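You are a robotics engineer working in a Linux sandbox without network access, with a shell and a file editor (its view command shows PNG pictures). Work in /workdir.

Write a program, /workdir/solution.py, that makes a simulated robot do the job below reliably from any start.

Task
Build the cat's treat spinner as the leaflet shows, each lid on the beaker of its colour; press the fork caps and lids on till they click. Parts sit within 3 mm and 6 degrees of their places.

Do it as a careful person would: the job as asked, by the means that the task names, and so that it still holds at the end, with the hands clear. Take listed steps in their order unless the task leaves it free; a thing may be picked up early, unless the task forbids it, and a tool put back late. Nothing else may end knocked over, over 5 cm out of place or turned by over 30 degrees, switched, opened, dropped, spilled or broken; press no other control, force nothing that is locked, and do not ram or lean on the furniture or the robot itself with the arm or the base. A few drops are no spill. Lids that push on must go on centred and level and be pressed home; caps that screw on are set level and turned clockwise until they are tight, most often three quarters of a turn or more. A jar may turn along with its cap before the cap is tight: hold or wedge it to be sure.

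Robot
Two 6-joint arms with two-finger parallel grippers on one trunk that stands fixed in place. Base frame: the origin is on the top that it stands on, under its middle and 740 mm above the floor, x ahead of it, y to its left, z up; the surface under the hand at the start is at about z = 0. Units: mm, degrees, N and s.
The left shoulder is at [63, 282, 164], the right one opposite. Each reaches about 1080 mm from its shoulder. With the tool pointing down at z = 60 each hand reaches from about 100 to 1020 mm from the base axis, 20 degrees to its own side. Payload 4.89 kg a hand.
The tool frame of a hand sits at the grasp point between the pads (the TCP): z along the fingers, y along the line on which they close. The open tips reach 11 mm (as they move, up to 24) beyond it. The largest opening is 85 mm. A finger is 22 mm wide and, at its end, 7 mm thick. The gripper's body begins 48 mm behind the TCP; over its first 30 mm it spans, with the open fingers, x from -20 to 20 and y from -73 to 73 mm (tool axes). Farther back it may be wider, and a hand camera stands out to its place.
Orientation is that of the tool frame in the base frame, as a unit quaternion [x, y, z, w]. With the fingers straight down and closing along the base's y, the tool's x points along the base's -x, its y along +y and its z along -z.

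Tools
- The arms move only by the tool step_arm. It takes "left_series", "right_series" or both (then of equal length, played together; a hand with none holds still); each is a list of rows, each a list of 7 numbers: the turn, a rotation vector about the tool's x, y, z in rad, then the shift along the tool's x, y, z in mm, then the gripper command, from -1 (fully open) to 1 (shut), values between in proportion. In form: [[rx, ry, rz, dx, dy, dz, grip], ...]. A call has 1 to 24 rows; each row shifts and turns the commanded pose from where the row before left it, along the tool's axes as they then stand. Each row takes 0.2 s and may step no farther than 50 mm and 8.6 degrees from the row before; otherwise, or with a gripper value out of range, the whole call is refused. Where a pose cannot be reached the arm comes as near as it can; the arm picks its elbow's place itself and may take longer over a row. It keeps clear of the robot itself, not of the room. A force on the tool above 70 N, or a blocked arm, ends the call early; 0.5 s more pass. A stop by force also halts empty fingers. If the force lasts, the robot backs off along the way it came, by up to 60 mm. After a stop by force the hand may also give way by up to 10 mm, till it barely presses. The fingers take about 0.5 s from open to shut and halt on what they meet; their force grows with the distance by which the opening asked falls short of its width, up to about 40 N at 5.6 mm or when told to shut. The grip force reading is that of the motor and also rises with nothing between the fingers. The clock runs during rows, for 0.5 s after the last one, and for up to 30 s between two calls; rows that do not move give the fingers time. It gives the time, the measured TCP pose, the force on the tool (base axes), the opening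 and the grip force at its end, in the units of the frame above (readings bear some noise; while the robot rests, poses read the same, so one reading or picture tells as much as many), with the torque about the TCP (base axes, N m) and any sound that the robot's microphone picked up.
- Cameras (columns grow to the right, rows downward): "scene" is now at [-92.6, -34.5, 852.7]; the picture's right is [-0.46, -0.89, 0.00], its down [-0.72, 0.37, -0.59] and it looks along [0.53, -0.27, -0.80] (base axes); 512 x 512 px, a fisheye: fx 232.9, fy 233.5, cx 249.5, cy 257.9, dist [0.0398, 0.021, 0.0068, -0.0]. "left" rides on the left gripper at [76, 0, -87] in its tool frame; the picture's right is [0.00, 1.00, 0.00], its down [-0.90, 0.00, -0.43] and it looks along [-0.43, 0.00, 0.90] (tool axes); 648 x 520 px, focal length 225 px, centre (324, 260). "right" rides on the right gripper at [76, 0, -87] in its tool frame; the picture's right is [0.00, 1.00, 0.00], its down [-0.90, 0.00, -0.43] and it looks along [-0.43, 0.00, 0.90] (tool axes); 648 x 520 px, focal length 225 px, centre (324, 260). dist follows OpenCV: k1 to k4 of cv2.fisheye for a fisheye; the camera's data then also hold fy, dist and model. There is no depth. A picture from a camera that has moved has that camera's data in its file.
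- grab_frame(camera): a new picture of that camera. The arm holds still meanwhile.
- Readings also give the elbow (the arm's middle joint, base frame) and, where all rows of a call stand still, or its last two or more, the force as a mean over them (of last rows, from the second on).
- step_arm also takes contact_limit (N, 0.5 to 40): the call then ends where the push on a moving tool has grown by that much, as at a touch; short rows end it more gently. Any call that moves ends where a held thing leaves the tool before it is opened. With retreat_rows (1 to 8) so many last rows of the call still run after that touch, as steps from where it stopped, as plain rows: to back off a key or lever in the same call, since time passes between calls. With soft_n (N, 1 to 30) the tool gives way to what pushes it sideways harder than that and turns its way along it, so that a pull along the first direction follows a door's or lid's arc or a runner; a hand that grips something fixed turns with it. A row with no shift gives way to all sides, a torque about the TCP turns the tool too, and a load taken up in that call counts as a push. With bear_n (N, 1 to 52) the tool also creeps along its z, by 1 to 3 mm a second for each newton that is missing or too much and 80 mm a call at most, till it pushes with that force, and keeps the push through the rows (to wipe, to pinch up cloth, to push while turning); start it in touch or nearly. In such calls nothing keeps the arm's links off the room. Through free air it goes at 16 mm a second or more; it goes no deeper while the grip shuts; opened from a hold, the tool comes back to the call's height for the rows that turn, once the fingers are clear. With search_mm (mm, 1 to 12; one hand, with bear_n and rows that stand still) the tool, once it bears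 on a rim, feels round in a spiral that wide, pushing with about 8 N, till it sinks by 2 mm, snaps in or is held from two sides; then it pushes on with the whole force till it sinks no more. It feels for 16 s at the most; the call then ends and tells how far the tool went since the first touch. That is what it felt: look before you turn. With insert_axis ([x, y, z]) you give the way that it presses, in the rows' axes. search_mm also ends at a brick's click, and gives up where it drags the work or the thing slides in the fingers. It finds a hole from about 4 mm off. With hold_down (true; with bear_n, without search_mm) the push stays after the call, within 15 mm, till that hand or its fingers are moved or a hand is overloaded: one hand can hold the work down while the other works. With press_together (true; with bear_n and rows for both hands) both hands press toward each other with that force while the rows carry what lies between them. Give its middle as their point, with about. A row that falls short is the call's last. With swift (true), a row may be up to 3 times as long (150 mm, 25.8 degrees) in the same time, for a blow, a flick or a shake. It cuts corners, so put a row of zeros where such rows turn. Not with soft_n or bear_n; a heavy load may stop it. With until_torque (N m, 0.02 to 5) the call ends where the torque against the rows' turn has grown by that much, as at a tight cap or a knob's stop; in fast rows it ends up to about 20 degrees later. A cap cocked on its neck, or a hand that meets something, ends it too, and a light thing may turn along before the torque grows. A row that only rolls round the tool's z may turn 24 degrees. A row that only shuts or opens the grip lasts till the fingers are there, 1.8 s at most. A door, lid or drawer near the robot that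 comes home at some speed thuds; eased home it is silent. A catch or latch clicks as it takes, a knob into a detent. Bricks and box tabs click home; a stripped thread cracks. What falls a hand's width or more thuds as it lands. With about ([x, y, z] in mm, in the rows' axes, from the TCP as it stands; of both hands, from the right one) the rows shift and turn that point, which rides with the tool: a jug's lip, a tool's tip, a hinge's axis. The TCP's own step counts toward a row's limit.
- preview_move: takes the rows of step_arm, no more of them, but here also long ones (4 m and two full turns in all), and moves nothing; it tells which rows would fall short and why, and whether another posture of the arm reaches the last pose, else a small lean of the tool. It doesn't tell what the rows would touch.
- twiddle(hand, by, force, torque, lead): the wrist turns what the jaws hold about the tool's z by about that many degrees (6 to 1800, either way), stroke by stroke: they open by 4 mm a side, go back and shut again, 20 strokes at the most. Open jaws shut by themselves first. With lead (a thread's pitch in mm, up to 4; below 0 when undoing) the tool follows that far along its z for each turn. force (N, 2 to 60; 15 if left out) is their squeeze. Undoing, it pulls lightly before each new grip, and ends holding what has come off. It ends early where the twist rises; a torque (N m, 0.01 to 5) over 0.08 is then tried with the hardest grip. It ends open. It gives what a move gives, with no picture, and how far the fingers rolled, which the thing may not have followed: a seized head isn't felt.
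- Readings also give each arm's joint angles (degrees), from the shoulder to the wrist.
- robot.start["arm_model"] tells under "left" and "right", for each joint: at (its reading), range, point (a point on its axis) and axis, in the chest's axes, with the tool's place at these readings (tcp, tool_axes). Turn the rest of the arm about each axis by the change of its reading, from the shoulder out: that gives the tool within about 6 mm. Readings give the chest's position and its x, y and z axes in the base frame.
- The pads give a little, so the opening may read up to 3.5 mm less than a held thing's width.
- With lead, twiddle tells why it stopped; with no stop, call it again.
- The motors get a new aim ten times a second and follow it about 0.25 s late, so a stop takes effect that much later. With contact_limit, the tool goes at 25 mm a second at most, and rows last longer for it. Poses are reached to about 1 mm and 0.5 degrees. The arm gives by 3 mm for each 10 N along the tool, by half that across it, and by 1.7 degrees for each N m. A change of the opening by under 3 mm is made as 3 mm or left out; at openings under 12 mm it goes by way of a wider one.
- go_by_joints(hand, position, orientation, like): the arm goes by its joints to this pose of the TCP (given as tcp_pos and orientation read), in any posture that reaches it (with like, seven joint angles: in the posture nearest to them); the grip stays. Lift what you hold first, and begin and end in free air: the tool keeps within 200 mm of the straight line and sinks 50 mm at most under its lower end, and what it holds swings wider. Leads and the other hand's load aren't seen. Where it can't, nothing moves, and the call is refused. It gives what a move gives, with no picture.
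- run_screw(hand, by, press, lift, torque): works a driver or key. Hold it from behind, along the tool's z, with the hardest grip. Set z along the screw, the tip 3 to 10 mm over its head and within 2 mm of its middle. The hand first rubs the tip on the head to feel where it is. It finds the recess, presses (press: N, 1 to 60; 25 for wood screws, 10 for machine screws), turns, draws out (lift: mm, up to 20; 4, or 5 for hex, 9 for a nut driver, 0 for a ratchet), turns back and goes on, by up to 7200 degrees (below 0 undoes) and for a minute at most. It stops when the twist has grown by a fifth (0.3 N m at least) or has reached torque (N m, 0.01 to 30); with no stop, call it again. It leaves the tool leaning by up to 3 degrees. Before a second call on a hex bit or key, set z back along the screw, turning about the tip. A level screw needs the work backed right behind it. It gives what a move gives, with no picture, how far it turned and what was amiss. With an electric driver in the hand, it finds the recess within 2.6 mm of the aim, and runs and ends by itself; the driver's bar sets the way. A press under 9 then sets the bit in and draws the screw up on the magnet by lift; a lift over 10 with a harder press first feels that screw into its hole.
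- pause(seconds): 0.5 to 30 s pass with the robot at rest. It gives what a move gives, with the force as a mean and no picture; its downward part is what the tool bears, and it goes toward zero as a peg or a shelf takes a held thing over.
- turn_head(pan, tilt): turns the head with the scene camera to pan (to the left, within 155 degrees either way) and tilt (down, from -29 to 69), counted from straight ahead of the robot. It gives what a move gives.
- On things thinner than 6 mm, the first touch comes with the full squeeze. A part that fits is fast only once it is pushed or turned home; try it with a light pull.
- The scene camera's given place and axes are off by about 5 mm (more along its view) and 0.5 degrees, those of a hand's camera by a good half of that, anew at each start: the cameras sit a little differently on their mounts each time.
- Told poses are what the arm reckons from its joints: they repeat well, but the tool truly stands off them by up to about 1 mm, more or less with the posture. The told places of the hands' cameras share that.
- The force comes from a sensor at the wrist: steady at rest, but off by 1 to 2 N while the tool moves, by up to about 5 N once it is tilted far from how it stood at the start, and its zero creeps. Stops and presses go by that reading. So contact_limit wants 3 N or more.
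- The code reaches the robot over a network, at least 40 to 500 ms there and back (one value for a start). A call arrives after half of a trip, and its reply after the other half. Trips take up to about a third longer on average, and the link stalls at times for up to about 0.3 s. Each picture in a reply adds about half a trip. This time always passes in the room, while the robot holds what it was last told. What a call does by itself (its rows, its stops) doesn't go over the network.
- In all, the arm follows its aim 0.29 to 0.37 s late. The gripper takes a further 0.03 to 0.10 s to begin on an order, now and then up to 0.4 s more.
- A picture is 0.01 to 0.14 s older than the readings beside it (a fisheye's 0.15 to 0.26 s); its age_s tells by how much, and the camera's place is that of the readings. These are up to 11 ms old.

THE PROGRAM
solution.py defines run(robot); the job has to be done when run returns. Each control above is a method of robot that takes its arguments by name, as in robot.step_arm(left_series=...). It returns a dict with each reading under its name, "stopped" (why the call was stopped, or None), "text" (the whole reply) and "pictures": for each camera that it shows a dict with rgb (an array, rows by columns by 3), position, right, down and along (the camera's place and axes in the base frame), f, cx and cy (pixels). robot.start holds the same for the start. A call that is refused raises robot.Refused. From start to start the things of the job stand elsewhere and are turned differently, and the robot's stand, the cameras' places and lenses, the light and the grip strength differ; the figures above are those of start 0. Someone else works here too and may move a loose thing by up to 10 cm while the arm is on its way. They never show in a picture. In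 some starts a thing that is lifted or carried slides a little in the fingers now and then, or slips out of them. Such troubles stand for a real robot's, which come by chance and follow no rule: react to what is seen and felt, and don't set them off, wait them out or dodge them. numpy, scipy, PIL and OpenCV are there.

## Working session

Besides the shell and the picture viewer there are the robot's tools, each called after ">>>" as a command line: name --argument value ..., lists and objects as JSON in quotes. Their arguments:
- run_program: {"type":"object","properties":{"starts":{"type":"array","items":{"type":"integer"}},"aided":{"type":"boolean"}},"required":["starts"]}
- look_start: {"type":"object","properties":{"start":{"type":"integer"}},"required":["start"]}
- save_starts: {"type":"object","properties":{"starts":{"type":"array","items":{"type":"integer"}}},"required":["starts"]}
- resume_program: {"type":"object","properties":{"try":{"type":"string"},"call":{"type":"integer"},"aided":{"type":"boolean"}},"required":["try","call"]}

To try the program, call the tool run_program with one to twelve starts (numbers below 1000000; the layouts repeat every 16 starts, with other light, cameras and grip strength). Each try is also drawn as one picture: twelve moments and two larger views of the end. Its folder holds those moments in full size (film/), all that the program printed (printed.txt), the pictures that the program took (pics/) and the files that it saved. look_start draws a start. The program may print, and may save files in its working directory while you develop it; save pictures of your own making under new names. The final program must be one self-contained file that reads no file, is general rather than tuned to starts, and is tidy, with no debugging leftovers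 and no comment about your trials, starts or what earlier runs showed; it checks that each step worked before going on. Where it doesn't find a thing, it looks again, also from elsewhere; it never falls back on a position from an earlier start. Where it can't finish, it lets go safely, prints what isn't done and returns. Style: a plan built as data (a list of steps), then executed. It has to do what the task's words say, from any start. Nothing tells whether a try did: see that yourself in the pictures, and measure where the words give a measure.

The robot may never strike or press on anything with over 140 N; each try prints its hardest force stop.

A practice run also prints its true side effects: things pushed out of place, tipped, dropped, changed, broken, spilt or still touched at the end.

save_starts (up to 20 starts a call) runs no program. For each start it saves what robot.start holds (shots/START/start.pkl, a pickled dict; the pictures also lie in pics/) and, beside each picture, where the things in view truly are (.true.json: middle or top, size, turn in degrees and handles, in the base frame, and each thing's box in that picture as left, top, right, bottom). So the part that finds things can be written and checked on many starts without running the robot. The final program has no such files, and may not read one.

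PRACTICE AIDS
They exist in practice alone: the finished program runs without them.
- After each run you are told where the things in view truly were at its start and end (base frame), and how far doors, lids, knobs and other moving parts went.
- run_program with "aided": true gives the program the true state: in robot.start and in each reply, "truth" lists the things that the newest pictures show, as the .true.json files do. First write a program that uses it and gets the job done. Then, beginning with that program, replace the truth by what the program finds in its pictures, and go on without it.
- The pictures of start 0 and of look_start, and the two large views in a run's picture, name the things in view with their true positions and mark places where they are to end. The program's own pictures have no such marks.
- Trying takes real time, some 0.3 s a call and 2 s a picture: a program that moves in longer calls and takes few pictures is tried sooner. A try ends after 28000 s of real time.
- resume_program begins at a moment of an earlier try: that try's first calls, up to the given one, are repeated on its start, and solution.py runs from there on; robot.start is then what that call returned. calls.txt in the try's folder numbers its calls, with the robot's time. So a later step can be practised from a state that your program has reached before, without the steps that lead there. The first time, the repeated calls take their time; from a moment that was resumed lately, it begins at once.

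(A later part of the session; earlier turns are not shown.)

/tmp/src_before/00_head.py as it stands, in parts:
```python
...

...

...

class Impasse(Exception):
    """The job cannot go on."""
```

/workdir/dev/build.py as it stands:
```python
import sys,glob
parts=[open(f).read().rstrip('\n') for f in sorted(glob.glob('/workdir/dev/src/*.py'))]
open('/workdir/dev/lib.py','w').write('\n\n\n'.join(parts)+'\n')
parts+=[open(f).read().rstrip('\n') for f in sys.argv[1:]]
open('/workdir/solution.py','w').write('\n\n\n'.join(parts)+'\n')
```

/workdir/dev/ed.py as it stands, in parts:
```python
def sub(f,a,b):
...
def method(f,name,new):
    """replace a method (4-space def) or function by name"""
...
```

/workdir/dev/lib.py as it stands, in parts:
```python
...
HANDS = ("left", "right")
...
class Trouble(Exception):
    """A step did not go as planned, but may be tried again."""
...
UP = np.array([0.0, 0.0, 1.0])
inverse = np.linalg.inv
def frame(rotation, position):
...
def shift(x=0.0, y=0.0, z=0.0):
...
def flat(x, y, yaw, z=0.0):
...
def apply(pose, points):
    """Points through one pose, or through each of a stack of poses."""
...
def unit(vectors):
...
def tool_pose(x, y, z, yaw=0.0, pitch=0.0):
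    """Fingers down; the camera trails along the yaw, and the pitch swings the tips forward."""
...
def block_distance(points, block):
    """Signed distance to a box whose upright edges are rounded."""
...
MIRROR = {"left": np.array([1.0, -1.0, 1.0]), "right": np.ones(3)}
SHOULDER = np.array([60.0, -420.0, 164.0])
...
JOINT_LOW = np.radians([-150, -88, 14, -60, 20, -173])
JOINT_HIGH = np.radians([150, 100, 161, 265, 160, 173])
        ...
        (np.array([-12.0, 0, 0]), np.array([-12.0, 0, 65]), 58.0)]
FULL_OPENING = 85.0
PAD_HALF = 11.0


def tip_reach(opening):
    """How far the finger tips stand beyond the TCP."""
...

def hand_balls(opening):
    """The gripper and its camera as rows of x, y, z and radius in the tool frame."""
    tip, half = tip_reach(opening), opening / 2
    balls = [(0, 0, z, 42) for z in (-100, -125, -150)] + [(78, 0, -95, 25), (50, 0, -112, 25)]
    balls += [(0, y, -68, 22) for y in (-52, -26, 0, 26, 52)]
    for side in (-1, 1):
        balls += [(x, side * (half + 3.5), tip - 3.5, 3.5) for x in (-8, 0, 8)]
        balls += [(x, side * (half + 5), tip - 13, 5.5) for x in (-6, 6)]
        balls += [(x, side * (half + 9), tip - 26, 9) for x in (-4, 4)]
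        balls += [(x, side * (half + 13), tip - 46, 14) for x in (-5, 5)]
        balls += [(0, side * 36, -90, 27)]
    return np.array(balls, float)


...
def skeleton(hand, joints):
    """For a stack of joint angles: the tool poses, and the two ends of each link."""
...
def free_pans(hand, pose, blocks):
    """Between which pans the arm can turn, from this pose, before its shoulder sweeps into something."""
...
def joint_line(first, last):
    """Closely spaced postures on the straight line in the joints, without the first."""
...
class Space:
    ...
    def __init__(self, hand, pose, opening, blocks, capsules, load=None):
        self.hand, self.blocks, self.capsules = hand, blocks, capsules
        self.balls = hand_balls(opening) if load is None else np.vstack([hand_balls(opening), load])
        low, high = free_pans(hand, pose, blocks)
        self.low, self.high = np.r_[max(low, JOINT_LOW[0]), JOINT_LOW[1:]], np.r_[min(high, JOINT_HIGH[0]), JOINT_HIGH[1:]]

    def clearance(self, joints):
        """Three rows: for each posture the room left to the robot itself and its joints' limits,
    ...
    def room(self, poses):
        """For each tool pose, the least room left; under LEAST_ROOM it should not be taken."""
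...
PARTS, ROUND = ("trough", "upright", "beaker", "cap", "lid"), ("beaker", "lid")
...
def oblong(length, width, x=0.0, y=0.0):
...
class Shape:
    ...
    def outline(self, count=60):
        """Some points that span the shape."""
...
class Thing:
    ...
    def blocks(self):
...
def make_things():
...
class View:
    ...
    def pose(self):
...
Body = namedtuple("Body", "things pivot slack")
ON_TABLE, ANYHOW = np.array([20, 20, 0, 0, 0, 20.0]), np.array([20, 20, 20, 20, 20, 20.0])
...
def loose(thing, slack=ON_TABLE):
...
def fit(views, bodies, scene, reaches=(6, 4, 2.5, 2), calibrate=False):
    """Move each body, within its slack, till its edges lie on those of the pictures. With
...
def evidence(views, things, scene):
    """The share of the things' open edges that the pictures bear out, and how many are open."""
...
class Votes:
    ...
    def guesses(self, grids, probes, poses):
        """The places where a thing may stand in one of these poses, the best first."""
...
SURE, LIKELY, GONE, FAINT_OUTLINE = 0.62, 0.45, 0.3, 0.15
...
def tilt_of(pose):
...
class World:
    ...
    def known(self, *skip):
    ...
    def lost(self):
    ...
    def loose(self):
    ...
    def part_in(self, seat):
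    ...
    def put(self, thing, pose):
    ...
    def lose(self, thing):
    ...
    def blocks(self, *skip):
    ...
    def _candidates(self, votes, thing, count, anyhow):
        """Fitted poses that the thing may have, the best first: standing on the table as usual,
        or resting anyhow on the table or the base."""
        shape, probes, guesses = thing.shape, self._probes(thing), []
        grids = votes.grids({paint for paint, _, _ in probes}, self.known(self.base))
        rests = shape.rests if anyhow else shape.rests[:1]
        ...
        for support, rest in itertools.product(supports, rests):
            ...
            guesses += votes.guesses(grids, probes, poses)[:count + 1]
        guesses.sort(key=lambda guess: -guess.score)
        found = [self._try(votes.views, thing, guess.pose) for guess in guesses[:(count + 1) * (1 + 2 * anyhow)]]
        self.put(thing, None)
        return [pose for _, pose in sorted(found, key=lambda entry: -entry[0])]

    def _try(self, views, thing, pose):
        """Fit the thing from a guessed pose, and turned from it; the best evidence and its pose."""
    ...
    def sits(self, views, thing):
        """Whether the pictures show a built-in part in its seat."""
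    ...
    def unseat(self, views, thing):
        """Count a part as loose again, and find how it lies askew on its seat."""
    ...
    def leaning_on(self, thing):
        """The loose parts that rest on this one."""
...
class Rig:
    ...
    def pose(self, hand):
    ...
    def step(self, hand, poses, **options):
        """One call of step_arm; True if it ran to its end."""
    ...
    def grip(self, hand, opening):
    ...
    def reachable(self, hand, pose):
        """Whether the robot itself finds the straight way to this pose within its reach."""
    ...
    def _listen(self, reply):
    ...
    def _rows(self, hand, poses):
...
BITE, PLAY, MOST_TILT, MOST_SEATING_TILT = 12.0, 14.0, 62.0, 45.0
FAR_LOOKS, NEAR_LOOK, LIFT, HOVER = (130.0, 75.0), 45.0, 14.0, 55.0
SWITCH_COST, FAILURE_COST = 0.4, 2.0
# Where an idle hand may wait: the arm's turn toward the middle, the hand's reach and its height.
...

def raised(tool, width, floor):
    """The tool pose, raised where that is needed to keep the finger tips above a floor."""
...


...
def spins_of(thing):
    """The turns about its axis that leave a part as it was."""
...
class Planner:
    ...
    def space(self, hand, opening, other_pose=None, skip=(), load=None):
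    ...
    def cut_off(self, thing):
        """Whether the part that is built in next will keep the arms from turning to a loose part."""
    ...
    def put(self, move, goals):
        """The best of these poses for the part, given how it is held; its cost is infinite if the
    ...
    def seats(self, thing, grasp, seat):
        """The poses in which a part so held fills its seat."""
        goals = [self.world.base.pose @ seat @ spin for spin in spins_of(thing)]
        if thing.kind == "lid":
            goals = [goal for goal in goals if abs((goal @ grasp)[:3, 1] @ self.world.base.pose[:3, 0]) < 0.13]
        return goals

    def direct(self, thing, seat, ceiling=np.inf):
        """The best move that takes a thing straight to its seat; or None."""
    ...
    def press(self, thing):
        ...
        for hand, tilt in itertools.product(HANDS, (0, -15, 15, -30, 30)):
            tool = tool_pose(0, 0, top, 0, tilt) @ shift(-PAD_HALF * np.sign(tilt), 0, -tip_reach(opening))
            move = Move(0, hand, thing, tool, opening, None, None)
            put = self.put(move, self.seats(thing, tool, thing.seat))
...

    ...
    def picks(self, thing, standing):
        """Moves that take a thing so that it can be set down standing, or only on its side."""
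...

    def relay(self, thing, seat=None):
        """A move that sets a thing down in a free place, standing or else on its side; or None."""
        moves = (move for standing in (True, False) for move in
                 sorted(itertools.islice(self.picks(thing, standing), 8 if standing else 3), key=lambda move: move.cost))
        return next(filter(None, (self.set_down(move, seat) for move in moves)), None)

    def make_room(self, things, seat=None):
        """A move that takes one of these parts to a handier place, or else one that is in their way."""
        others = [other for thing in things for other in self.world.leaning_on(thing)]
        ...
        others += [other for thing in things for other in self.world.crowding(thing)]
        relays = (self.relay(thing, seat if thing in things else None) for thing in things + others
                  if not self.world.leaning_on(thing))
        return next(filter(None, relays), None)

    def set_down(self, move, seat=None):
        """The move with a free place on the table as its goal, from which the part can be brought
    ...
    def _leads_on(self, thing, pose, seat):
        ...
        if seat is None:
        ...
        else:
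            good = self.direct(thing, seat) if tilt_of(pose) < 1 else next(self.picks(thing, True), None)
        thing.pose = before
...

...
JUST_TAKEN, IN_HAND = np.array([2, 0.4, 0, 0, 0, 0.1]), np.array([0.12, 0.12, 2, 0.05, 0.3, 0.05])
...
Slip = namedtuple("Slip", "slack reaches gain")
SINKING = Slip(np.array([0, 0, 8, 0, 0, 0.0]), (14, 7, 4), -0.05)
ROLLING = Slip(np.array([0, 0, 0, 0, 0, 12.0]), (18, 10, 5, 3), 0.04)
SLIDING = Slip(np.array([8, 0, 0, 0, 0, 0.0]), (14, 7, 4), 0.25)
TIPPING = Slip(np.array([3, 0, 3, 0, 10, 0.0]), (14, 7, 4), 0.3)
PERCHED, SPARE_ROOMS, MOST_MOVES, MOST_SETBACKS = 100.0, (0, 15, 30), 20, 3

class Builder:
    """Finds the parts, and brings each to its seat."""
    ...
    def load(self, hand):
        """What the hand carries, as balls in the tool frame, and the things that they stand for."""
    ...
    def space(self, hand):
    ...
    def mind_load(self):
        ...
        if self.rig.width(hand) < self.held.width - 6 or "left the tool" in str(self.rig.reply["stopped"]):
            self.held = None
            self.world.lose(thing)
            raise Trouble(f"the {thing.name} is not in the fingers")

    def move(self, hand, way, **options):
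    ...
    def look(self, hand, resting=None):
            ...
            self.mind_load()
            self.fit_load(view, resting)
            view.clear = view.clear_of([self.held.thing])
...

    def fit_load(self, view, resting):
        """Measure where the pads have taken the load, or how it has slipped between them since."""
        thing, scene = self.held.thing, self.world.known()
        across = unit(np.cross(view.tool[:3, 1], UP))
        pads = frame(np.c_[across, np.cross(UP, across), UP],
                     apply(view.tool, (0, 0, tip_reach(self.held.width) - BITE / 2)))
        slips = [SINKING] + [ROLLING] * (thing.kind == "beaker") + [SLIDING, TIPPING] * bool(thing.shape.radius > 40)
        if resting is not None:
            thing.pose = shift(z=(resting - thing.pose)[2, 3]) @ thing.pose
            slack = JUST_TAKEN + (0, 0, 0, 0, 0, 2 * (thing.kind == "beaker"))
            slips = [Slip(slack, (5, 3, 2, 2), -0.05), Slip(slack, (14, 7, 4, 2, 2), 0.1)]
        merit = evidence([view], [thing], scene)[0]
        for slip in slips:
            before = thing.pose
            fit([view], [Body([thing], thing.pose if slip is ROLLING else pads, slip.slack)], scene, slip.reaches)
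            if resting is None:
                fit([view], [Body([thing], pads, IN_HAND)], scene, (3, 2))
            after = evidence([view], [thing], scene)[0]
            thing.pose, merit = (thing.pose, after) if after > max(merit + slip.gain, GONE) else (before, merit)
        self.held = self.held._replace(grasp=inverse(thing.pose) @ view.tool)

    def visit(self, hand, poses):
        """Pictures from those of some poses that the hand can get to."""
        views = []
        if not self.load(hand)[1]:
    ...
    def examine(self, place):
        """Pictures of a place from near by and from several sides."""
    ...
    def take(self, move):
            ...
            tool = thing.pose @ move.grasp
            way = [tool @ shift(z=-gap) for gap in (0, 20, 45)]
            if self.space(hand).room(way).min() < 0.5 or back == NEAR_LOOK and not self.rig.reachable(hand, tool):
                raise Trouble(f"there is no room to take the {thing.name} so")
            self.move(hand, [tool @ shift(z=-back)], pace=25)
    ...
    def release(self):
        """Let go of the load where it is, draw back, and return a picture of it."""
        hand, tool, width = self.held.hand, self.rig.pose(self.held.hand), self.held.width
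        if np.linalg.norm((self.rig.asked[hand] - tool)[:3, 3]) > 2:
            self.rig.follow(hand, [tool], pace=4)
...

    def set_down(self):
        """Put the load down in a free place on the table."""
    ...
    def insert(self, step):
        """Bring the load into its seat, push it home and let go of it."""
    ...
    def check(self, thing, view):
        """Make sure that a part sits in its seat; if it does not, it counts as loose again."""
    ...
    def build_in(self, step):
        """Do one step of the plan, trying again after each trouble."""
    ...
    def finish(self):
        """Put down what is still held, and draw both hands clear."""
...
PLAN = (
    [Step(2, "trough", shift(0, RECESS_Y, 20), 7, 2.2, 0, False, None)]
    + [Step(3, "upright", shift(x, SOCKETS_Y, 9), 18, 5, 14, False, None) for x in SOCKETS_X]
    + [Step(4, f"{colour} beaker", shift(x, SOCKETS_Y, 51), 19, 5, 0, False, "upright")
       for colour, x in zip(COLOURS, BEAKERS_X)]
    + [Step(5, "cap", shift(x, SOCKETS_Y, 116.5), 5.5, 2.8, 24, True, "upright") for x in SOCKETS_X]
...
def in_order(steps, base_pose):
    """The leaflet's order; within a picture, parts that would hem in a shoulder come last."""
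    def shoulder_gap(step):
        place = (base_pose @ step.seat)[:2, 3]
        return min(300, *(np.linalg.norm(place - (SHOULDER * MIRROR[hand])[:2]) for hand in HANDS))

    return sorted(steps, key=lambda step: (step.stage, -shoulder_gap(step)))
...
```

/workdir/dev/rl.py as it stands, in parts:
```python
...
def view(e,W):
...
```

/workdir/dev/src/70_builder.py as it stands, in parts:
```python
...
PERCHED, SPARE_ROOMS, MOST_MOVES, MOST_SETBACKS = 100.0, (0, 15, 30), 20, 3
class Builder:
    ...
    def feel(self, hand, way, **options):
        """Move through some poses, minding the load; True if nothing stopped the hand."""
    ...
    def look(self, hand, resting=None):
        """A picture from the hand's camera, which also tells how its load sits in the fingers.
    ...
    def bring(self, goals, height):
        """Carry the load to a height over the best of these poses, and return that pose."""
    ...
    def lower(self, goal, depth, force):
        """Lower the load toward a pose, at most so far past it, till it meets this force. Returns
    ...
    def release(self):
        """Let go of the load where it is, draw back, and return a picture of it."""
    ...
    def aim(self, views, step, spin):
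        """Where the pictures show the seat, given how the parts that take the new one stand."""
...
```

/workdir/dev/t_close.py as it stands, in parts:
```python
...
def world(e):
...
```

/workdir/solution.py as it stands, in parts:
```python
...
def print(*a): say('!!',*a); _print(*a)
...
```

```bash
cd /workdir && tail -22 runs/031_start114/trace.txt | cut -c1-200; echo; sed -n '1,45p' runs/031_start113/trace.txt | cut -c1-200
```

```text
   lower 6 -> [0.3, -0.4, 1.8] clicks 0
    * 403 [('contact_limit', 24)] None snap F [-1.6, 1.1, 22.2] w 56.4 
   lower 24 -> [0.9, -1.0, -0.5] clicks 1
   released 
STEP blue lid call 407 pic 107 t=632
 take blue lid [389.3, -272.7, 8.0] left cost 0.2 tilt 0/0 park (0, 230, 580) 
   ref  109 [0.1, 0.1, -0.3, 0.0, 0.0, -0.0] ev 0.84/27 
   took: moved [-0.8, -0.5] w 56.8
   load 110 [0.0, -0.0, -0.2, 0.0, 0.0, 0.0] ev 0.91/21 
   aim base [-0.1, -0.0, 0.4, 0.0, -0.1, -0.1] ev 0.75/334 host [0.3, 0.2] 
   load 111 [0.0, -0.0, 0.3, -0.0, -0.0, 0.0] ev 0.90/18 
   aim base [-0.0, 0.0, -0.0, -0.0, 0.1, -0.0] ev 0.70/217 host [0.1, 0.0] 
    . 426 [('contact_limit', 6)] touch  F [0.4, -0.4, 0.7] w 56.8 
   lower 6 -> [0.1, -1.2, 4.1] clicks 0
    . 427 [('contact_limit', 24)] touch  F [0.3, -0.7, -0.1] w 56.8 
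   lower 24 -> [0.4, -0.9, 2.2] clicks 0
   released 
   sits blue lid [-0.1, -0.2, 1.6, -0.2, -0.4, 0.0] ev 0.94/36
   PRESS
    * 434 [('contact_limit', 40)] None snap F [-2.5, 1.0, 23.8] w 29.2 
    * 435 [] stopped in row 4 (left hand): the held thing left the tool; the commanded pose is now the measured one  F [-0.1, -0.6, -1.2] w 30.0 
END t=686 calls 438 pics 113 simtime 693.9

 examine [147.1, 185.0, 15.0] pic 24 call 56
survey 28 t=177 782.0 646.0 {'left': [0.9, 2.5, 4.6, 0.3, -0.0, 0.2], 'right': [-1.4, -1.7, -4.8, -0.1, -0.0, 0.4]} lost []
STEP trough call 64 pic 28 t=177
 take upright [210.9, 233.6, 21.3] left cost 6.3 tilt 54/29 park (0, 360, 400) relay [502.0, 266.0, 0.0]
!! trough: the fingers did not close on the upright as they should
 examine [210.4, 231.1, 21.3] pic 30 call 76
 take upright [211.9, 231.6, 19.9] right cost 7.9 tilt 21/59 park (0, 230, 580) relay [502.0, 266.0, 0.0]
   ref  36 [0.0, 0.2, -0.3, -0.0, -0.0, 0.0] ev 0.64/58 
   took: moved [-2.9, 1.4] w 30.0
   load 37 [-0.1, 0.1, 0.1, -0.0, 0.0, -0.0] ev 0.68/60 
    . 107 [('contact_limit', 4)] touch  F [0.5, -0.9, 1.8] w 30.0 
   lower 4 -> [0.3, 0.4, -0.5] clicks 0
   released 
 take trough [280.8, 286.9, 11.0] right cost 0.2 tilt 0/0 park (0, 230, 580) 
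   ref  41 [0.0, -0.7, -0.5, -0.0, -0.0, 0.0] ev 0.74/99 
   took: moved [0.8, 0.8] w 50.0
   load 42 [-0.0, 0.0, -0.0, 0.0, -0.0, 0.0] ev 0.76/99 
   aim base [-0.6, 0.1, -0.3, -0.0, -0.0, -0.0] ev 0.98/105 host [0.0, 0.0] 
   load 43 [-0.1, -0.1, -0.6, -0.0, 0.0, 0.0] ev 0.71/107 
   aim base [-0.2, 0.0, 0.2, 0.0, 0.0, 0.0] ev 0.94/86 host [0.0, 0.0] 
    . 133 [('contact_limit', 6)] touch  F [-0.2, 0.1, 0.8] w 50.0 
   lower 6 -> [-0.5, -0.4, -0.0] clicks 0
   released 
   sits trough [0.1, -0.1, -1.4, 0.4, 0.3, -0.2] ev 0.95/128
STEP upright call 136 pic 45 t=266
 take upright [463.1, -7.7, 56.5] right cost 0.1 tilt 0/0 park (0, 230, 580) 
   ref  47 [0.4, -0.3, 0.3, -0.0, -0.0, 0.0] ev 0.68/47 
   took: moved [-0.3, -0.8] w 30.0
   load 48 [-0.5, -0.1, -0.6, -0.0, 0.3, 0.0] ev 0.71/62 
   aim base [0.1, -0.1, 0.2, -0.0, 0.0, 0.1] ev 0.89/190 host [0.0, 0.0] 
   load 49 [0.0, -0.1, 0.9, 0.0, -0.0, 0.0] ev 0.66/62 
   aim base [0.0, -0.1, -0.1, 0.0, 0.0, 0.1] ev 0.91/145 host [0.0, 0.0] 
    . 156 [('contact_limit', 6)] touch  F [0.0, -0.3, 1.2] w 30.0 
   lower 6 -> [0.2, -0.4, 1.0] clicks 0
    . 157 [('contact_limit', 14)] touch  F [0.2, -0.6, 1.3] w 30.0 
   lower 14 -> [0.2, -0.4, 1.0] clicks 0
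   released 
   sits upright [0.1, -0.0, -0.2, -0.0, -0.1, -0.0] ev 0.85/76
STEP upright call 160 pic 51 t=295
 take upright [412.3, 194.0, 56.5] right cost 0.3 tilt 0/0 park (0, 230, 580) 
   ref  53 [0.2, -0.6, -0.0, -0.0, 0.0, 0.0] ev 0.77/62 
   took: moved [-0.6, 0.7] w 30.0
   load 54 [-0.3, -0.0, -2.0, -0.0, 0.2, 0.0] ev 0.80/45 
   aim base [-0.2, -0.0, -0.1, 0.0, -0.0, -0.0] ev 0.89/265 host [-0.0, 0.0] 
   load 55 [-0.3, -0.0, 2.6, -0.0, 0.2, 0.0] ev 0.83/44 
```

```bash
cd /workdir && python3 dev/build.py && awk 'length>110{print FILENAME":"FNR": "length}' dev/src/*.py | wc -l; awk 'length>100' dev/src/*.py | wc -l; awk '{print length}' solution.py | sort -n | tail -3; cat > dev/unused.py <<'E'
import ast,re,collections
src=open('/workdir/dev/lib.py').read(); tree=ast.parse(src)
defs=set()
for n in ast.walk(tree):
    if isinstance(n,(ast.FunctionDef,ast.ClassDef)): defs.add(n.name)
    if isinstance(n,ast.Attribute) and isinstance(n.ctx,ast.Store): defs.add(n.attr)
for n in tree.body:
    if isinstance(n,ast.Assign):
        for t in ast.walk(n):
            if isinstance(t,ast.Name) and isinstance(t.ctx,ast.Store): defs.add(t.id)
    if isinstance(n,(ast.Import,ast.ImportFrom)):
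        defs|={a.asname or a.name for a in n.names}
loads=collections.Counter(n.id for n in ast.walk(tree) if isinstance(n,ast.Name) and isinstance(n.ctx,ast.Load))+collections.Counter(n.attr for n in ast.walk(tree) if isinstance(n,ast.Attribute) and isinstance(n.ctx,ast.Load))
print('unused',[d for d in defs if not loads[d]])
for f in ast.walk(tree):
    if isinstance(f,ast.FunctionDef):
        st={n.id for n in ast.walk(f) if isinstance(n,ast.Name) and isinstance(n.ctx,ast.Store)}|{a.arg for a in f.args.args}
        ld={n.id for n in ast.walk(f) if isinstance(n,ast.Name) and isinstance(n.ctx,ast.Load)}
        u=st-ld-{'_','self'}
        if u: print(f.name,u)
E
python3 dev/unused.py; grep -h -B1 -A2 "left the tool" runs/0[2-3]*/trace.txt | grep -E "examine|!!" | cut -c1-120
```

```text
20
80
117
121
123
unused ['run', '__init__']
grids {'layer'}
!! trough: the trough is not in the fingers
 examine [414.9, 144.7, 169.6] pic 17 call 47
!! red beaker: the red beaker is not in the fingers
 examine [393.0, -131.0, 206.3] pic 59 call 200
!! yellow lid: the left arm did not get to [332. -46. 187.]
!! yellow lid: the left arm did not get to [224.   5. 187.]
!! upright: the upright is not in the fingers
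 examine [277.1, 37.0, 265.9] pic 46 call 147
!! upright: the upright is not in the fingers
 examine [375.0, 108.4, 145.6] pic 59 call 196
!! blue beaker: the blue beaker is not in the fingers
 examine [441.3, -450.9, 200.9] pic 59 call 202
!! trough: the trough is not in the fingers
 examine [325.8, 156.8, 165.6] pic 17 call 49
!! upright: the upright is not in the fingers
 examine [439.0, 368.8, 205.8] pic 59 call 160
!! cap: the cap is not in the fingers
 examine [406.1, 181.7, 188.5] pic 138 call 437
!! yellow beaker: the blue lid is not in the fingers
 examine [384.8, 177.5, 16.7] pic 95 call 330
!! yellow lid: the yellow lid is not in the fingers
 examine [337.3, -512.2, 148.1] pic 97 call 369
```

```bash
cd /workdir && awk 'length>110{print FILENAME":"FNR": "$0}' dev/src/*.py | sed 's/dev.src.//'; cat dev/ed.py
```

```text
20_arm.py:174:         self.low, self.high = np.r_[max(low, JOINT_LOW[0]), JOINT_LOW[1:]], np.r_[min(high, JOINT_HIGH[0]), JOINT_HIGH[1:]]
20_arm.py:235:                 across = [list(skeleton(self.hand, joint_line(a, b))[0]) for a, b in zip(corners, corners[1:])]
42_fit.py:66:     rise = np.clip(np.maximum(within - out, 0.5 * (np.maximum(within, far_within) - np.minimum(out, far_out))), 0, 1)
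46_world.py:122:         found = [self._try(votes.views, thing, guess.pose) for guess in guesses[:(count + 1) * (1 + 2 * anyhow)]]
46_world.py:135:             fit(views, [Body(group, shift(*middle), ON_TABLE)], scene, (8, 5, 3), calibrate=thing is self.base)
46_world.py:250:         gaps = {other: min(block_distance(apply(other.pose, other.shape.outline()), b).min() for b in thing.blocks())
50_rig.py:32:         self.reply = self._listen(self.robot.step_arm(**{hand + "_series": self._rows(hand, poses)}, **options))
60_planner.py:30:     corners = [(x, y, tip_reach(width)) for x in (-PAD_HALF, PAD_HALF) for y in (-width / 2 - 7, width / 2 + 7)]
60_planner.py:172:         ways = [[shift(z=rise) @ tool for rise in (0, 25, HOVER + 20)] + [tool @ shift(z=-60)] for tool in tools]
60_planner.py:180:             goals = [goal for goal in goals if abs((goal @ grasp)[:3, 1] @ self.world.base.pose[:3, 0]) < 0.13]
60_planner.py:212:         reach = np.sort([np.linalg.norm((spots - SHOULDER * MIRROR[hand])[:, :2], axis=1) for hand in HANDS], 0)
60_planner.py:236:                  sorted(itertools.islice(self.picks(thing, standing), 8 if standing else 3), key=lambda move: move.cost))
70_builder.py:4: HIGH_VIEWS = [(480, 286, 330, 0, -10), (300, 286, 330, 0, -25), (280, 60, 330, 0, -20), (480, 20, 330, 0, -10)]
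70_builder.py:121:         slips = [SINKING] + [ROLLING] * (thing.kind == "beaker") + [SLIDING, TIPPING] * bool(thing.shape.radius > 40)
70_builder.py:129:             fit([view], [Body([thing], thing.pose if slip is ROLLING else pads, slip.slack)], scene, slip.reaches)
70_builder.py:133:             thing.pose, merit = (thing.pose, after) if after > max(merit + slip.gain, GONE) else (before, merit)
70_builder.py:154:             views += self.visit(hand, [tool_pose(x, side * y, z, side * yaw, pitch) for x, y, z, yaw, pitch in rows])
70_builder.py:216:         cut_off = [t for t in self.world.loose() if t.kind in PARTS and t not in things and self.planner.cut_off(t)]
70_builder.py:242:             if self.space(hand).room(way).min() < 0.5 or back == NEAR_LOOK and not self.rig.reachable(hand, tool):
70_builder.py:387:                     if self.held.goal is not None or self.held.thing.name != step.part or setbacks >= MOST_SETBACKS:
def sub(f,a,b):
    f='/workdir/dev/src/'+f; s=open(f).read(); assert s.count(a)==1,(f,s.count(a),a); open(f,'w').write(s.replace(a,b))
def method(f,name,new):
    """replace a method (4-space def) or function by name"""
    import re
    f='/workdir/dev/src/'+f; s=open(f).read()
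    ind='    ' if new.startswith('    ') or not new and ('    def '+name+'(') in s else ''
    m=re.search(r'^'+ind+r'def '+name+r'\(.*?(?=^'+ind+r'(def |@|# ---|class )|^\S|\Z)',s[:],re.S|re.M) if ind else re.search(r'^def '+name+r'\(.*?\n(?=^\S|\Z)',s,re.S|re.M)
    assert m,(f,name)
    tail=m.group(0)[len(m.group(0).rstrip('\n')):]
    open(f,'w').write(s[:m.start()]+(new.rstrip('\n')+tail if new else '')+s[m.end():])
```

```bash
cd /workdir/dev && cat > /tmp/e1.py <<'E'
import sys; sys.path.insert(0,'/workdir/dev')
from ed import *
sub('20_arm.py','''        low, high = free_pans(hand, pose, blocks)
        self.low, self.high = np.r_[max(low, JOINT_LOW[0]), JOINT_LOW[1:]], np.r_[min(high, JOINT_HIGH[0]), JOINT_HIGH[1:]]
''','''        low, high = free_pans(hand, pose, blocks)
        self.low = np.r_[max(low, JOINT_LOW[0]), JOINT_LOW[1:]]
        self.high = np.r_[min(high, JOINT_HIGH[0]), JOINT_HIGH[1:]]
''')
sub('20_arm.py','''                across = [list(skeleton(self.hand, joint_line(a, b))[0]) for a, b in zip(corners, corners[1:])]
''','''                lines = [joint_line(a, b) for a, b in zip(corners, corners[1:])]
                across = [list(skeleton(self.hand, line)[0]) for line in lines]
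''')
sub('42_fit.py','''    rise = np.clip(np.maximum(within - out, 0.5 * (np.maximum(within, far_within) - np.minimum(out, far_out))), 0, 1)
''','''    wide_rise = np.maximum(within, far_within) - np.minimum(out, far_out)
    rise = np.clip(np.maximum(within - out, wide_rise / 2), 0, 1)
''')
sub('46_world.py','''        guesses.sort(key=lambda guess: -guess.score)
        found = [self._try(votes.views, thing, guess.pose) for guess in guesses[:(count + 1) * (1 + 2 * anyhow)]]
''','''        guesses = sorted(guesses, key=lambda guess: -guess.score)[:(count + 1) * (3 if anyhow else 1)]
        found = [self._try(votes.views, thing, guess.pose) for guess in guesses]
''')
sub('46_world.py','''            fit(views, [Body(group, shift(*middle), ON_TABLE)], scene, (8, 5, 3), calibrate=thing is self.base)
''','''            body = Body(group, shift(*middle), ON_TABLE)
            fit(views, [body], scene, (8, 5, 3), calibrate=thing is self.base)
''')
sub('46_world.py','''        gaps = {other: min(block_distance(apply(other.pose, other.shape.outline()), b).min() for b in thing.blocks())
                for other in self.loose() if other is not thing and other.kind in PARTS}
''','''        outlines = {other: apply(other.pose, other.shape.outline())
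                    for other in self.loose() if other is not thing and other.kind in PARTS}
        gaps = {other: min(block_distance(points, block).min() for block in thing.blocks())
                for other, points in outlines.items()}
''')
sub('50_rig.py','''        self.reply = self._listen(self.robot.step_arm(**{hand + "_series": self._rows(hand, poses)}, **options))
''','''        series = {hand + "_series": self._rows(hand, poses)}
        self.reply = self._listen(self.robot.step_arm(**series, **options))
''')
sub('60_planner.py','''    corners = [(x, y, tip_reach(width)) for x in (-PAD_HALF, PAD_HALF) for y in (-width / 2 - 7, width / 2 + 7)]
''','''    corners = [(x, y, tip_reach(width)) for x, y in oblong(PAD_WIDTH, width + 2 * TIP_THICKNESS)]
''')
sub('20_arm.py','''FULL_OPENING = 85.0
PAD_HALF = 11.0
''','''FULL_OPENING, PAD_WIDTH, TIP_THICKNESS = 85.0, 22.0, 7.0
''')
sub('60_planner.py','''            tool = tool_pose(0, 0, top, 0, tilt) @ shift(-PAD_HALF * np.sign(tilt), 0, -tip_reach(opening))
''','''            corner = np.sign(tilt) * PAD_WIDTH / 2
            tool = tool_pose(0, 0, top, 0, tilt) @ shift(-corner, 0, -tip_reach(opening))
''')
sub('60_planner.py','''        ways = [[shift(z=rise) @ tool for rise in (0, 25, HOVER + 20)] + [tool @ shift(z=-60)] for tool in tools]
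''','''        ways = [[shift(z=rise) @ tool for rise in (0, 25, HOVER + 20)] + [tool @ DRAW_BACK] for tool in tools]
''')
sub('60_planner.py','''FAR_LOOKS, NEAR_LOOK, LIFT, HOVER = (130.0, 75.0), 45.0, 14.0, 55.0
''','''FAR_LOOKS, NEAR_LOOK, LIFT, HOVER, DRAW_BACK = (130.0, 75.0), 45.0, 14.0, 55.0, shift(z=-60)
''')
sub('60_planner.py','''        goals = [self.world.base.pose @ seat @ spin for spin in spins_of(thing)]
        if thing.kind == "lid":
            goals = [goal for goal in goals if abs((goal @ grasp)[:3, 1] @ self.world.base.pose[:3, 0]) < 0.13]
        return goals
''','''        seats = [seat @ spin for spin in spins_of(thing)]
        if thing.kind == "lid":
            seats = [pose for pose in seats if abs((pose @ grasp)[0, 1]) < 0.13]
        return [self.world.base.pose @ pose for pose in seats]
''')
sub('60_planner.py','''        """The poses in which a part so held fills its seat."""
''','''        """The poses in which a part so held fills its seat, with the fingers across the row."""
''')
sub('60_planner.py','''        reach = np.sort([np.linalg.norm((spots - SHOULDER * MIRROR[hand])[:, :2], axis=1) for hand in HANDS], 0)
''','''        reach = np.sort([shoulder_distance(hand, spots) for hand in HANDS], 0)
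''')
sub('20_arm.py','''def hand_balls(opening):''','''def shoulder_distance(hand, places):
    return np.linalg.norm((places - SHOULDER * MIRROR[hand])[..., :2], axis=-1)


def hand_balls(opening):''')
sub('80_plan.py','''        place = (base_pose @ step.seat)[:2, 3]
        return min(300, *(np.linalg.norm(place - (SHOULDER * MIRROR[hand])[:2]) for hand in HANDS))
''','''        return min(300, *(shoulder_distance(hand, (base_pose @ step.seat)[:3, 3]) for hand in HANDS))
''')
method('60_planner.py','relay','''    def relay(self, thing, seat=None):
        """A move that sets a thing down in a free place, standing or else on its side; or None."""
        for standing, count in ((True, 8), (False, 3)):
            moves = sorted(itertools.islice(self.picks(thing, standing), count), key=lambda move: move.cost)
            if relay := first_of(self.set_down(move, seat) for move in moves):
                return relay
        return None
''')
sub('60_planner.py','''        relays = (self.relay(thing, seat if thing in things else None) for thing in things + others
                  if not self.world.leaning_on(thing))
        return next(filter(None, relays), None)
''','''        return first_of(self.relay(thing, seat if thing in things else None) for thing in things + others
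                        if not self.world.leaning_on(thing))
''')
sub('60_planner.py','''self.direct(thing, seat) if tilt_of(pose) < 1 else next(self.picks(thing, True), None)''','''self.direct(thing, seat) if tilt_of(pose) < 1 else first_of(self.picks(thing, True))''')
sub('60_planner.py','''def raised(tool''','''def first_of(moves):
    return next(filter(None, moves), None)


def raised(tool''')
sub('70_builder.py','''HIGH_VIEWS = [(480, 286, 330, 0, -10), (300, 286, 330, 0, -25), (280, 60, 330, 0, -20), (480, 20, 330, 0, -10)]
''','''HIGH_VIEWS = [(480, 286, 330, 0, -10), (300, 286, 330, 0, -25), (280, 60, 330, 0, -20),
              (480, 20, 330, 0, -10)]
''')
method('70_builder.py','fit_load','''    def fit_load(self, view, resting):
        """Measure where the pads have taken the load, or how it has slipped between them since."""
        thing, scene = self.held.thing, self.world.known()
        across = unit(np.cross(view.tool[:3, 1], UP))
        pads = frame(np.c_[across, np.cross(UP, across), UP],
                     apply(view.tool, (0, 0, tip_reach(self.held.width) - BITE / 2)))
        slips = SLIPS[thing.kind]
        if resting is not None:
            thing.pose = shift(z=(resting - thing.pose)[2, 3]) @ thing.pose
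            slack = JUST_TAKEN + (0, 0, 0, 0, 0, 2 * (thing.kind == "beaker"))
            slips = [Slip(slack, (5, 3, 2, 2), -0.05), Slip(slack, (14, 7, 4, 2, 2), 0.1)]
        merit = evidence([view], [thing], scene)[0]
        for slip in slips:
            before, pivot = thing.pose, thing.pose if slip is ROLLING else pads
            fit([view], [Body([thing], pivot, slip.slack)], scene, slip.reaches)
            if resting is None:
                fit([view], [Body([thing], pads, IN_HAND)], scene, (3, 2))
            after = evidence([view], [thing], scene)[0]
            if after > max(merit + slip.gain, GONE):
                merit = after
            else:
                thing.pose = before
        self.held = self.held._replace(grasp=inverse(thing.pose) @ view.tool)
''')
sub('70_builder.py','''PERCHED, SPARE''','''SLIPS = dict(trough=[SINKING, SLIDING, TIPPING], upright=[SINKING, SLIDING, TIPPING],
             beaker=[SINKING, ROLLING, SLIDING, TIPPING], cap=[SINKING], lid=[SINKING])
PERCHED, SPARE''')
sub('70_builder.py','''            views += self.visit(hand, [tool_pose(x, side * y, z, side * yaw, pitch) for x, y, z, yaw, pitch in rows])
''','''            views += self.visit(hand, [tool_pose(*row) for row in np.multiply(rows, (1, side, 1, side, 1))])
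''')
sub('70_builder.py','''        cut_off = [t for t in self.world.loose() if t.kind in PARTS and t not in things and self.planner.cut_off(t)]
''','''        cut_off = [t for t in self.world.loose()
                   if t.kind in PARTS and t not in things and self.planner.cut_off(t)]
''')
sub('70_builder.py','''            way = [tool @ shift(z=-gap) for gap in (0, 20, 45)]
            if self.space(hand).room(way).min() < 0.5 or back == NEAR_LOOK and not self.rig.reachable(hand, tool):
''','''            room = self.space(hand).room([tool @ shift(z=-gap) for gap in (0, 20, NEAR_LOOK)]).min()
            if room < 0.5 or back == NEAR_LOOK and not self.rig.reachable(hand, tool):
''')
import re
f='/workdir/dev/src/70_builder.py'; s=open(f).read(); s=s.replace('tool @ shift(z=-60)','tool @ DRAW_BACK'); open(f,'w').write(s)
sub('70_builder.py','''            self.held = None
            self.world.lose(thing)
            raise Trouble(f"the {thing.name} is not in the fingers")
''','''            self.open_fingers()
            self.world.lose(thing)
            raise Trouble(f"the {thing.name} is not in the fingers")

    def open_fingers(self):
        self.rig.grip(self.held.hand, self.held.width + PLAY)
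        self.held = None
''')
sub('70_builder.py','''        hand, tool, width = self.held.hand, self.rig.pose(self.held.hand), self.held.width
''','''        hand, tool = self.held.hand, self.rig.pose(self.held.hand)
''')
sub('70_builder.py','''        self.held = None
        self.rig.grip(hand, width + PLAY)
''','''        self.open_fingers()
''')
method('70_builder.py','check','''    def check(self, thing, *views):
        """Make sure that a part sits in its seat; if it does not, it counts as loose again."""
        if not (views and self.world.sits(views, thing)):
            views = self.examine(thing.middle)
            if not self.world.sits(views, thing):
                self.world.unseat(views, thing)
                raise Trouble(f"the {thing.name} does not sit in its place")

    def check_fallen(self, step):
        """See whether a part that was lost right over its seat has fallen into it."""
        for thing in self.world.lost():
            if thing.name == step.part and thing.near is not None and self.world.base.pose is not None:
                seat = self.world.base.pose @ step.seat
                if thing.pose is None and thing.fell and np.linalg.norm(thing.near[:2] - seat[:2, 3]) < 15:
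                    thing.pose, thing.seat, thing.fell = seat, step.seat, False
                    self.check(thing)
''')
E
python3 /tmp/e1.py; grep -n PAD_HALF *.py src/*.py | grep -v "^lib"; python3 -c "
import lib
for t in lib.make_things(): print(t.name, round(t.shape.radius))" | sort -u
```

```text
base 182
blue beaker 47
blue lid 30
cap 23
leaflet 266
red beaker 47
red lid 30
trough 103
upright 59
yellow beaker 47
yellow lid 30
```

```bash
cd /workdir/dev && cat > /tmp/e2.py <<'E'
import sys; sys.path.insert(0,'/workdir/dev')
from ed import *
method('70_builder.py','check_fallen','')
method('70_builder.py','check','''    def check(self, thing, views):
        """Make sure that a part sits in its seat; if it does not, it counts as loose again."""
        if not (views and self.world.sits(views, thing)):
            views = self.examine(thing.middle)
            if not self.world.sits(views, thing):
                self.world.unseat(views, thing)
                raise Trouble(f"the {thing.name} does not sit in its place")
''')
method('70_builder.py','insert','''    def line_up(self, step, spin):
        """Come down to just over the seat, looking on the way; returns the load's pose in the seat."""
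        views = []
        for gap in (7, 3):
            views.append(self.look(self.held.hand))
            goal = self.aim(views, step, spin)
            self.move(self.held.hand, [shift(z=step.entry + gap) @ goal @ self.held.grasp], pace=15)
        return goal

    def push_home(self, step, goal):
        """Push the load down into its seat; where it bears on the rim, feel round for the way in."""
        hand, thing = self.held.hand, self.held.thing
        left = self.lower(goal, 5, 6)
        if step.push and left < step.entry - 1 and not self.rig.clicks:
            left = self.lower(goal, 3 + 0.3 * step.push - min(left, 0), step.push)
        if left > step.play and not self.rig.clicks:
            way_down = (-UP @ self.rig.pose(hand)[:3, :3]).tolist()
            self.rig.step(hand, [self.rig.asked[hand]] * 3, bear_n=max(step.push, 10), search_mm=4,
                          insert_axis=way_down)
            self.feel(hand, [self.rig.pose(hand)])
            left = (thing.pose - goal)[2, 3]
        if left > step.play and not self.rig.clicks:
            self.feel(hand, [shift(z=step.entry + 15 - left) @ self.rig.pose(hand)], pace=5, contact_limit=10)
            raise Trouble(f"the {thing.name} stuck {left:.0f} mm above its seat")

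    def insert(self, step):
        """Bring the load into its seat and let go of it. A load that drops over it may fall in."""
        thing = self.held.thing
        goal = self.bring(self.planner.seats(thing, self.held.grasp, step.seat), step.entry + HOVER)
        spin, self.rig.clicks = inverse(self.world.base.pose @ step.seat) @ goal, 0
        try:
            self.push_home(step, self.line_up(step, spin))
        except Dropped as trouble:
            print(f"{step.part}: {trouble}")
        thing.pose, thing.seat = self.world.base.pose @ step.seat @ spin, step.seat
        views = [self.release()] if self.held else []
        if not (step.clicks and self.rig.clicks):
            self.check(thing, views)
''')
sub('70_builder.py','''raise Trouble(f"the {thing.name} is not in the fingers")''','''raise Dropped(f"the {thing.name} is not in the fingers")''')
sub('00_head.py','''class Impasse''','''class Dropped(Trouble):
    """The load has left the fingers."""


class Impasse''')
sub('70_builder.py','''                    if self.held.goal is not None or self.held.thing.name != step.part or setbacks >= MOST_SETBACKS:
''','''                    for_seat = self.held.goal is None and self.held.thing.name == step.part
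                    if not for_seat or setbacks >= MOST_SETBACKS:
''')
E
python3 /tmp/e2.py; cd ..; python3 dev/build.py; awk 'length>110{print FILENAME":"FNR": "$0}' dev/src/*.py; python3 dev/unused.py; cat dev/smoke.py; sed -n 1,200p dev/t_plan.py | head -70
```

```text
unused ['run', '__init__']
grids {'layer'}
"""replay logged pictures through look/fit_load/track to catch crashes"""
from rl import *
import lib
L=load(sys.argv[1] if len(sys.argv)>1 else '020_start0')
class R: pass
for e in L[14::5]:
    W,v,held=both(e); B=Builder.__new__(Builder); B.world=W; h=e['state']['held']
    if held:
        B.held=Move(0,h[0],held,h[2],h[3],None,None); B.fit_load(v,None); B.fit_load(v,held.pose)
    W.missed([v]); W.track([v],W.base)
print('smoke ok')
"""offline: whole Builder logic with a kinematic fake rig and perfect sight. args: layouts; env MESS=seed scatters/tips things"""
from viz import *
import json,glob,os,lib
def layout(s):
    f=f'dev/world{s}.pkl'; W=World()
    if os.path.exists(f):
        D=pickle.load(open(f,'rb')); W.far,W.left=D[:2]
        for t,p in zip(W.things,D[2]): t.pose=p
    else:
        T={(x['name'],*x['centre']):x for c in ('scene','left','right') for x in json.load(open(f'shots/{s}/pics/000_{c}.true.json'))['things']}
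        W.far,W.left=780,640
        for t in from_truth(T.values()): [x for x in W.things if x.name==t.name and x.pose is None][0].pose=t.pose
    if s==1:
        for t,p in zip(W.things,pickle.load(open('/tmp/w1.pkl','rb'))[0]): t.pose=p
    W.things=[t for t in W.things if t.pose is not None]; W.measured=True
    return W
class FakeRig:
    def __init__(s): s.asked={h:park_pose(h,PARKS[0]) for h in HANDS}; s.opening={h:85. for h in HANDS}; s.clicks=0; s.reply={'stopped':None}; s.rows=0; s.w=0
    def pose(s,h): return s.asked[h]
    def width(s,h): return s.w
    def follow(s,h,way,pace=48,**k):
        s.rows+=len(Rig._paced([s.asked[h]]+list(way),pace))+3; p=way[-1]; s.asked[h]=frame(Rotation.from_matrix(p[:3,:3]).as_matrix(),p[:3,3]); return True
    def grip(s,h,o): s.opening[h]=o; return s.w
    def reachable(s,h,p): return True
class Sim(Builder):
    def __init__(s,W):
        s.rig=FakeRig(); s.world=W; s.planner=Planner(W,s.rig); s.held=None; s.out=[]; s.was={}
        W.track=W.sits=lambda *a:True; W.missed=lambda *a:[]
        def lose(t): s.was[t]=t.pose; World.lose(W,t)
        def search(*a):
            for t in W.lost(): t.pose=s.was[t]
        W.lose,W.search=lose,search
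    def look(s,h,resting=None): return None
    def aim(s,v,step,spin): return s.world.base.pose@step.seat@spin
    def lower(s,goal,d,f): s.feel(s.held.hand,[goal@s.held.grasp]); s.rig.clicks=1; return 0
    def take(s,m):
        s.rig.w=m.width; tool=m.thing.pose@m.grasp
        s.out.append('%s%s%s'%(m.hand[0],int(angle_between(tool[:3,2],-UP)+.5) or '','R' if m.goal is not None else '')); Builder.take(s,m)
    def travel(s,h,g):
        t0=time.time(); Builder.travel(s,h,g)
        if time.time()-t0>2.5: s.out.append('(%.0fs)'%(time.time()-t0))
def mess(W,seed):
    rng=np.random.default_rng(seed); parts=[t for t in W.things if t.kind not in('base','leaflet')]
    for t in rng.choice(parts,6,replace=False):
        for _ in range(50):
            a=rng.uniform(0,6.3); xy=t.middle[:2]+rng.uniform(30,100)*np.array([np.cos(a),np.sin(a)])
            rest=t.shape.rests[rng.integers(len(t.shape.rests))] if rng.random()<.5 and t.kind in os.environ.get('TIP','upright beaker cap') else np.eye(4)
            p=t.shape.resting(turn('z',rng.uniform(0,360))@rest,*xy); pts=apply(p,t.shape.outline())
            if min(block_distance(pts,b).min() for b in W.blocks(t))>8 and min(np.linalg.norm((pts-SHOULDER*MIRROR[h])[:,:2],axis=1).min() for h in HANDS)>95 and np.linalg.norm(pts[:,:2],axis=1).min()>80 and xy[0]>W.far-830 and free_gap(pts)>0:
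                t.pose=p; break
def free_gap(pts): return min(np.linalg.norm(pts-skeleton(h,np.zeros((1,6)))[1]['housing'][1][0],axis=1).min()-60 for h in HANDS)
if __name__=='__main__':
  for s in map(int,sys.argv[1:]):
    W=layout(s)
    if 'MESS' in os.environ: mess(W,int(os.environ['MESS'])*100+s)
    B=Sim(W); t0=time.time(); lib.print=lambda *a:B.out.append('['+a[0].split(': ')[-1][:60]+']')
    try:
        for st in in_order(PLAN,W.base.pose):
            if not any(t.name==st.part for t in W.loose()): B.out.append('MISSING'); continue
            B.out.append('| '+st.part[0]+st.part.split()[-1][:1]); B.build_in(st)
    except Impasse as e: B.out.append('IMPASSE '+str(e))
    B.finish(); print(s,'%.0fs'%(time.time()-t0),'rows',B.rig.rows,' '.join(B.out)[:900],flush=True)
```

```bash
cd /workdir && timeout 200 python3 dev/smoke.py | tail -1; timeout 300 python3 dev/t_plan.py 3 15 1 6| tail -4; grep STEP runs/031_start112/trace.txt; sed -n '100,104p' runs/031_start112/calls.txt | cut -c1-160; wc -l runs/031_start112/calls.txt
cat > dev/x_resume.py <<'E'
RUN,CALL,SHIFT,LIMIT=@@
def _run(robot):
    robot.start=robot.last=robot.pause(seconds=0.5)
    B=Builder(robot); st=pickle.load(open(f'/workdir/runs/{RUN}/log.pkl','rb'))[1][CALL]; W=B.world
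    W.mounts.update(st['mounts']); W.far,W.left,W.measured=st['far'],st['left'],True
    for t,p,s in zip(W.things,st['poses'],st['seats']):
        t.pose=p; t.seat=None if s is None else next(x.seat for x in PLAN if x.part==t.name and np.allclose(x.seat,s))
    B.planner.parked=st['pans']; B.rig.opening=st['opening']
    steps=[s for s in in_order(PLAN,W.base.pose) if not W.part_in(s.seat)]
    W.put(W.base,W.base.pose@flat(*SHIFT))
    try:
        for s in steps[:LIMIT]: B.build_in(s)
    except (Trouble,Impasse) as e: print('Stopped',e)
    B.finish()
E
```

```text
smoke ok
3 5s rows 1408 | tt l | uu l | uu l | uu l30 | uu l | rb l | yb r | bb r | cc r | cc r | cc r | cc l | rl r | yl r | bl l15
15 33s rows 1855 | tt r | uu r | uu r | uu r | uu l15 (6s) | bb lR (7s) r | rb r | yb r15R r15R (3s) r | cc r | cc r | cc r | cc l45 | bl r | rl r30 | yl r
1 6s rows 1543 | tt r22R r | uu r | uu r | uu r | uu r45 | rb r | yb r | bb r | cc r | cc r | cc r | cc r | rl r | yl l | bl l
6 10s rows 1522 | tt l | uu l | uu l | uu l | uu l30 | rb l | yb l | bb l | cc l | cc l30 | cc l45 | cc r30 | rl r15 | yl l | bl r
STEP trough call 34 pic 14 t=78
STEP upright call 76 pic 26 t=128
STEP upright call 100 pic 32 t=160
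STEP upright call 123 pic 38 t=191
STEP upright call 146 pic 44 t=224
STEP red beaker call 170 pic 50 t=259
STEP yellow beaker call 192 pic 56 t=286
STEP blue beaker call 214 pic 62 t=318
STEP cap call 236 pic 68 t=345
STEP cap call 264 pic 74 t=383
STEP cap call 288 pic 80 t=414
STEP cap call 311 pic 86 t=444
STEP red lid call 338 pic 92 t=481
STEP yellow lid call 360 pic 98 t=507
STEP blue lid call 385 pic 104 t=544
100 149.3 s grab_frame
101 152.5 s step_arm
102 152.6 s grab_frame
103 152.9 s preview_move
104 154.4 s step_arm
411 runs/031_start112/calls.txt
```

```bash
cd /workdir && sed "s/@@/'031_start112',76,(50,-40,10),1/" dev/x_resume.py > /tmp/xr.py && python3 dev/build.py dev/x_log.py /tmp/xr.py
```

```text
(no output)
```

>>> resume_program --try "031_start112" --call 76

```text
start 112: the program ran to its end; ended at 186 s after 49 calls; force stops 0; side effects: none; picture: runs/032_start112/film.png
truly, at the start (base frame, mm): spinner base middle [291.0, -66.0, 14.0], turned -89.0 degrees; treat trough middle [119.0, 198.0, 11.0], turned -25.0 degrees; upright middle [418.0, 67.0, 57.0], turned 41.0 degrees; upright middle [138.0, 38.0, 57.0], turned 168.0 degrees; upright middle [288.0, 281.0, 57.0], turned -159.0 degrees; upright middle [412.0, 353.0, 57.0], turned -90.0 degrees; red beaker middle [479.0, -146.0, 40.0], turned -104.0 degrees; yellow beaker middle [410.0, -460.0, 40.0], turned -51.0 degrees; blue beaker middle [345.0, -327.0, 40.0], turned -115.0 degrees; fork cap middle [448.0, 203.0, 9.0], turned -128.0 degrees; fork cap middle [354.0, 194.0, 9.0], turned 160.0 degrees; fork cap middle [645.0, 190.0, 9.0], turned -85.0 degrees; fork cap middle [313.0, 334.0, 9.0], turned 164.0 degrees; red lid middle [440.0,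 -269.0, 8.0], turned 72.0 degrees; yellow lid middle [149.0, -287.0, 8.0], turned 90.0 degrees; blue lid middle [219.0, -389.0, 8.0], turned -44.0 degrees
truly, at the end (base frame, mm): spinner base middle [291.0, -66.0, 14.0], turned -89.0 degrees; treat trough middle [245.0, -68.0, 31.0], turned -89.0 degrees; upright middle [318.0, 63.0, 66.0], turned 91.0 degrees; upright middle [138.0, 38.0, 57.0], turned 168.0 degrees; upright middle [288.0, 281.0, 57.0], turned -159.0 degrees; upright middle [412.0, 353.0, 57.0], turned -90.0 degrees; red beaker middle [479.0, -146.0, 40.0], turned -104.0 degrees; yellow beaker middle [410.0, -460.0, 40.0], turned -51.0 degrees; blue beaker middle [345.0, -327.0, 40.0], turned -115.0 degrees; fork cap middle [448.0, 203.0, 9.0], turned -128.0 degrees; fork cap middle [354.0, 194.0, 9.0], turned 160.0 degrees; fork cap middle [645.0, 190.0, 9.0], turned -85.0 degrees; fork cap middle [313.0, 334.0, 9.0], turned 164.0 degrees; red lid middle [440.0, -269.0, 8.0], turned 72.0 degrees; yellow lid middle [149.0, -287.0, 8.0], turned 90.0 degrees; blue lid middle [219.0, -389.0, 8.0], turned -44.0 degrees
upright: the base is not where it was
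```

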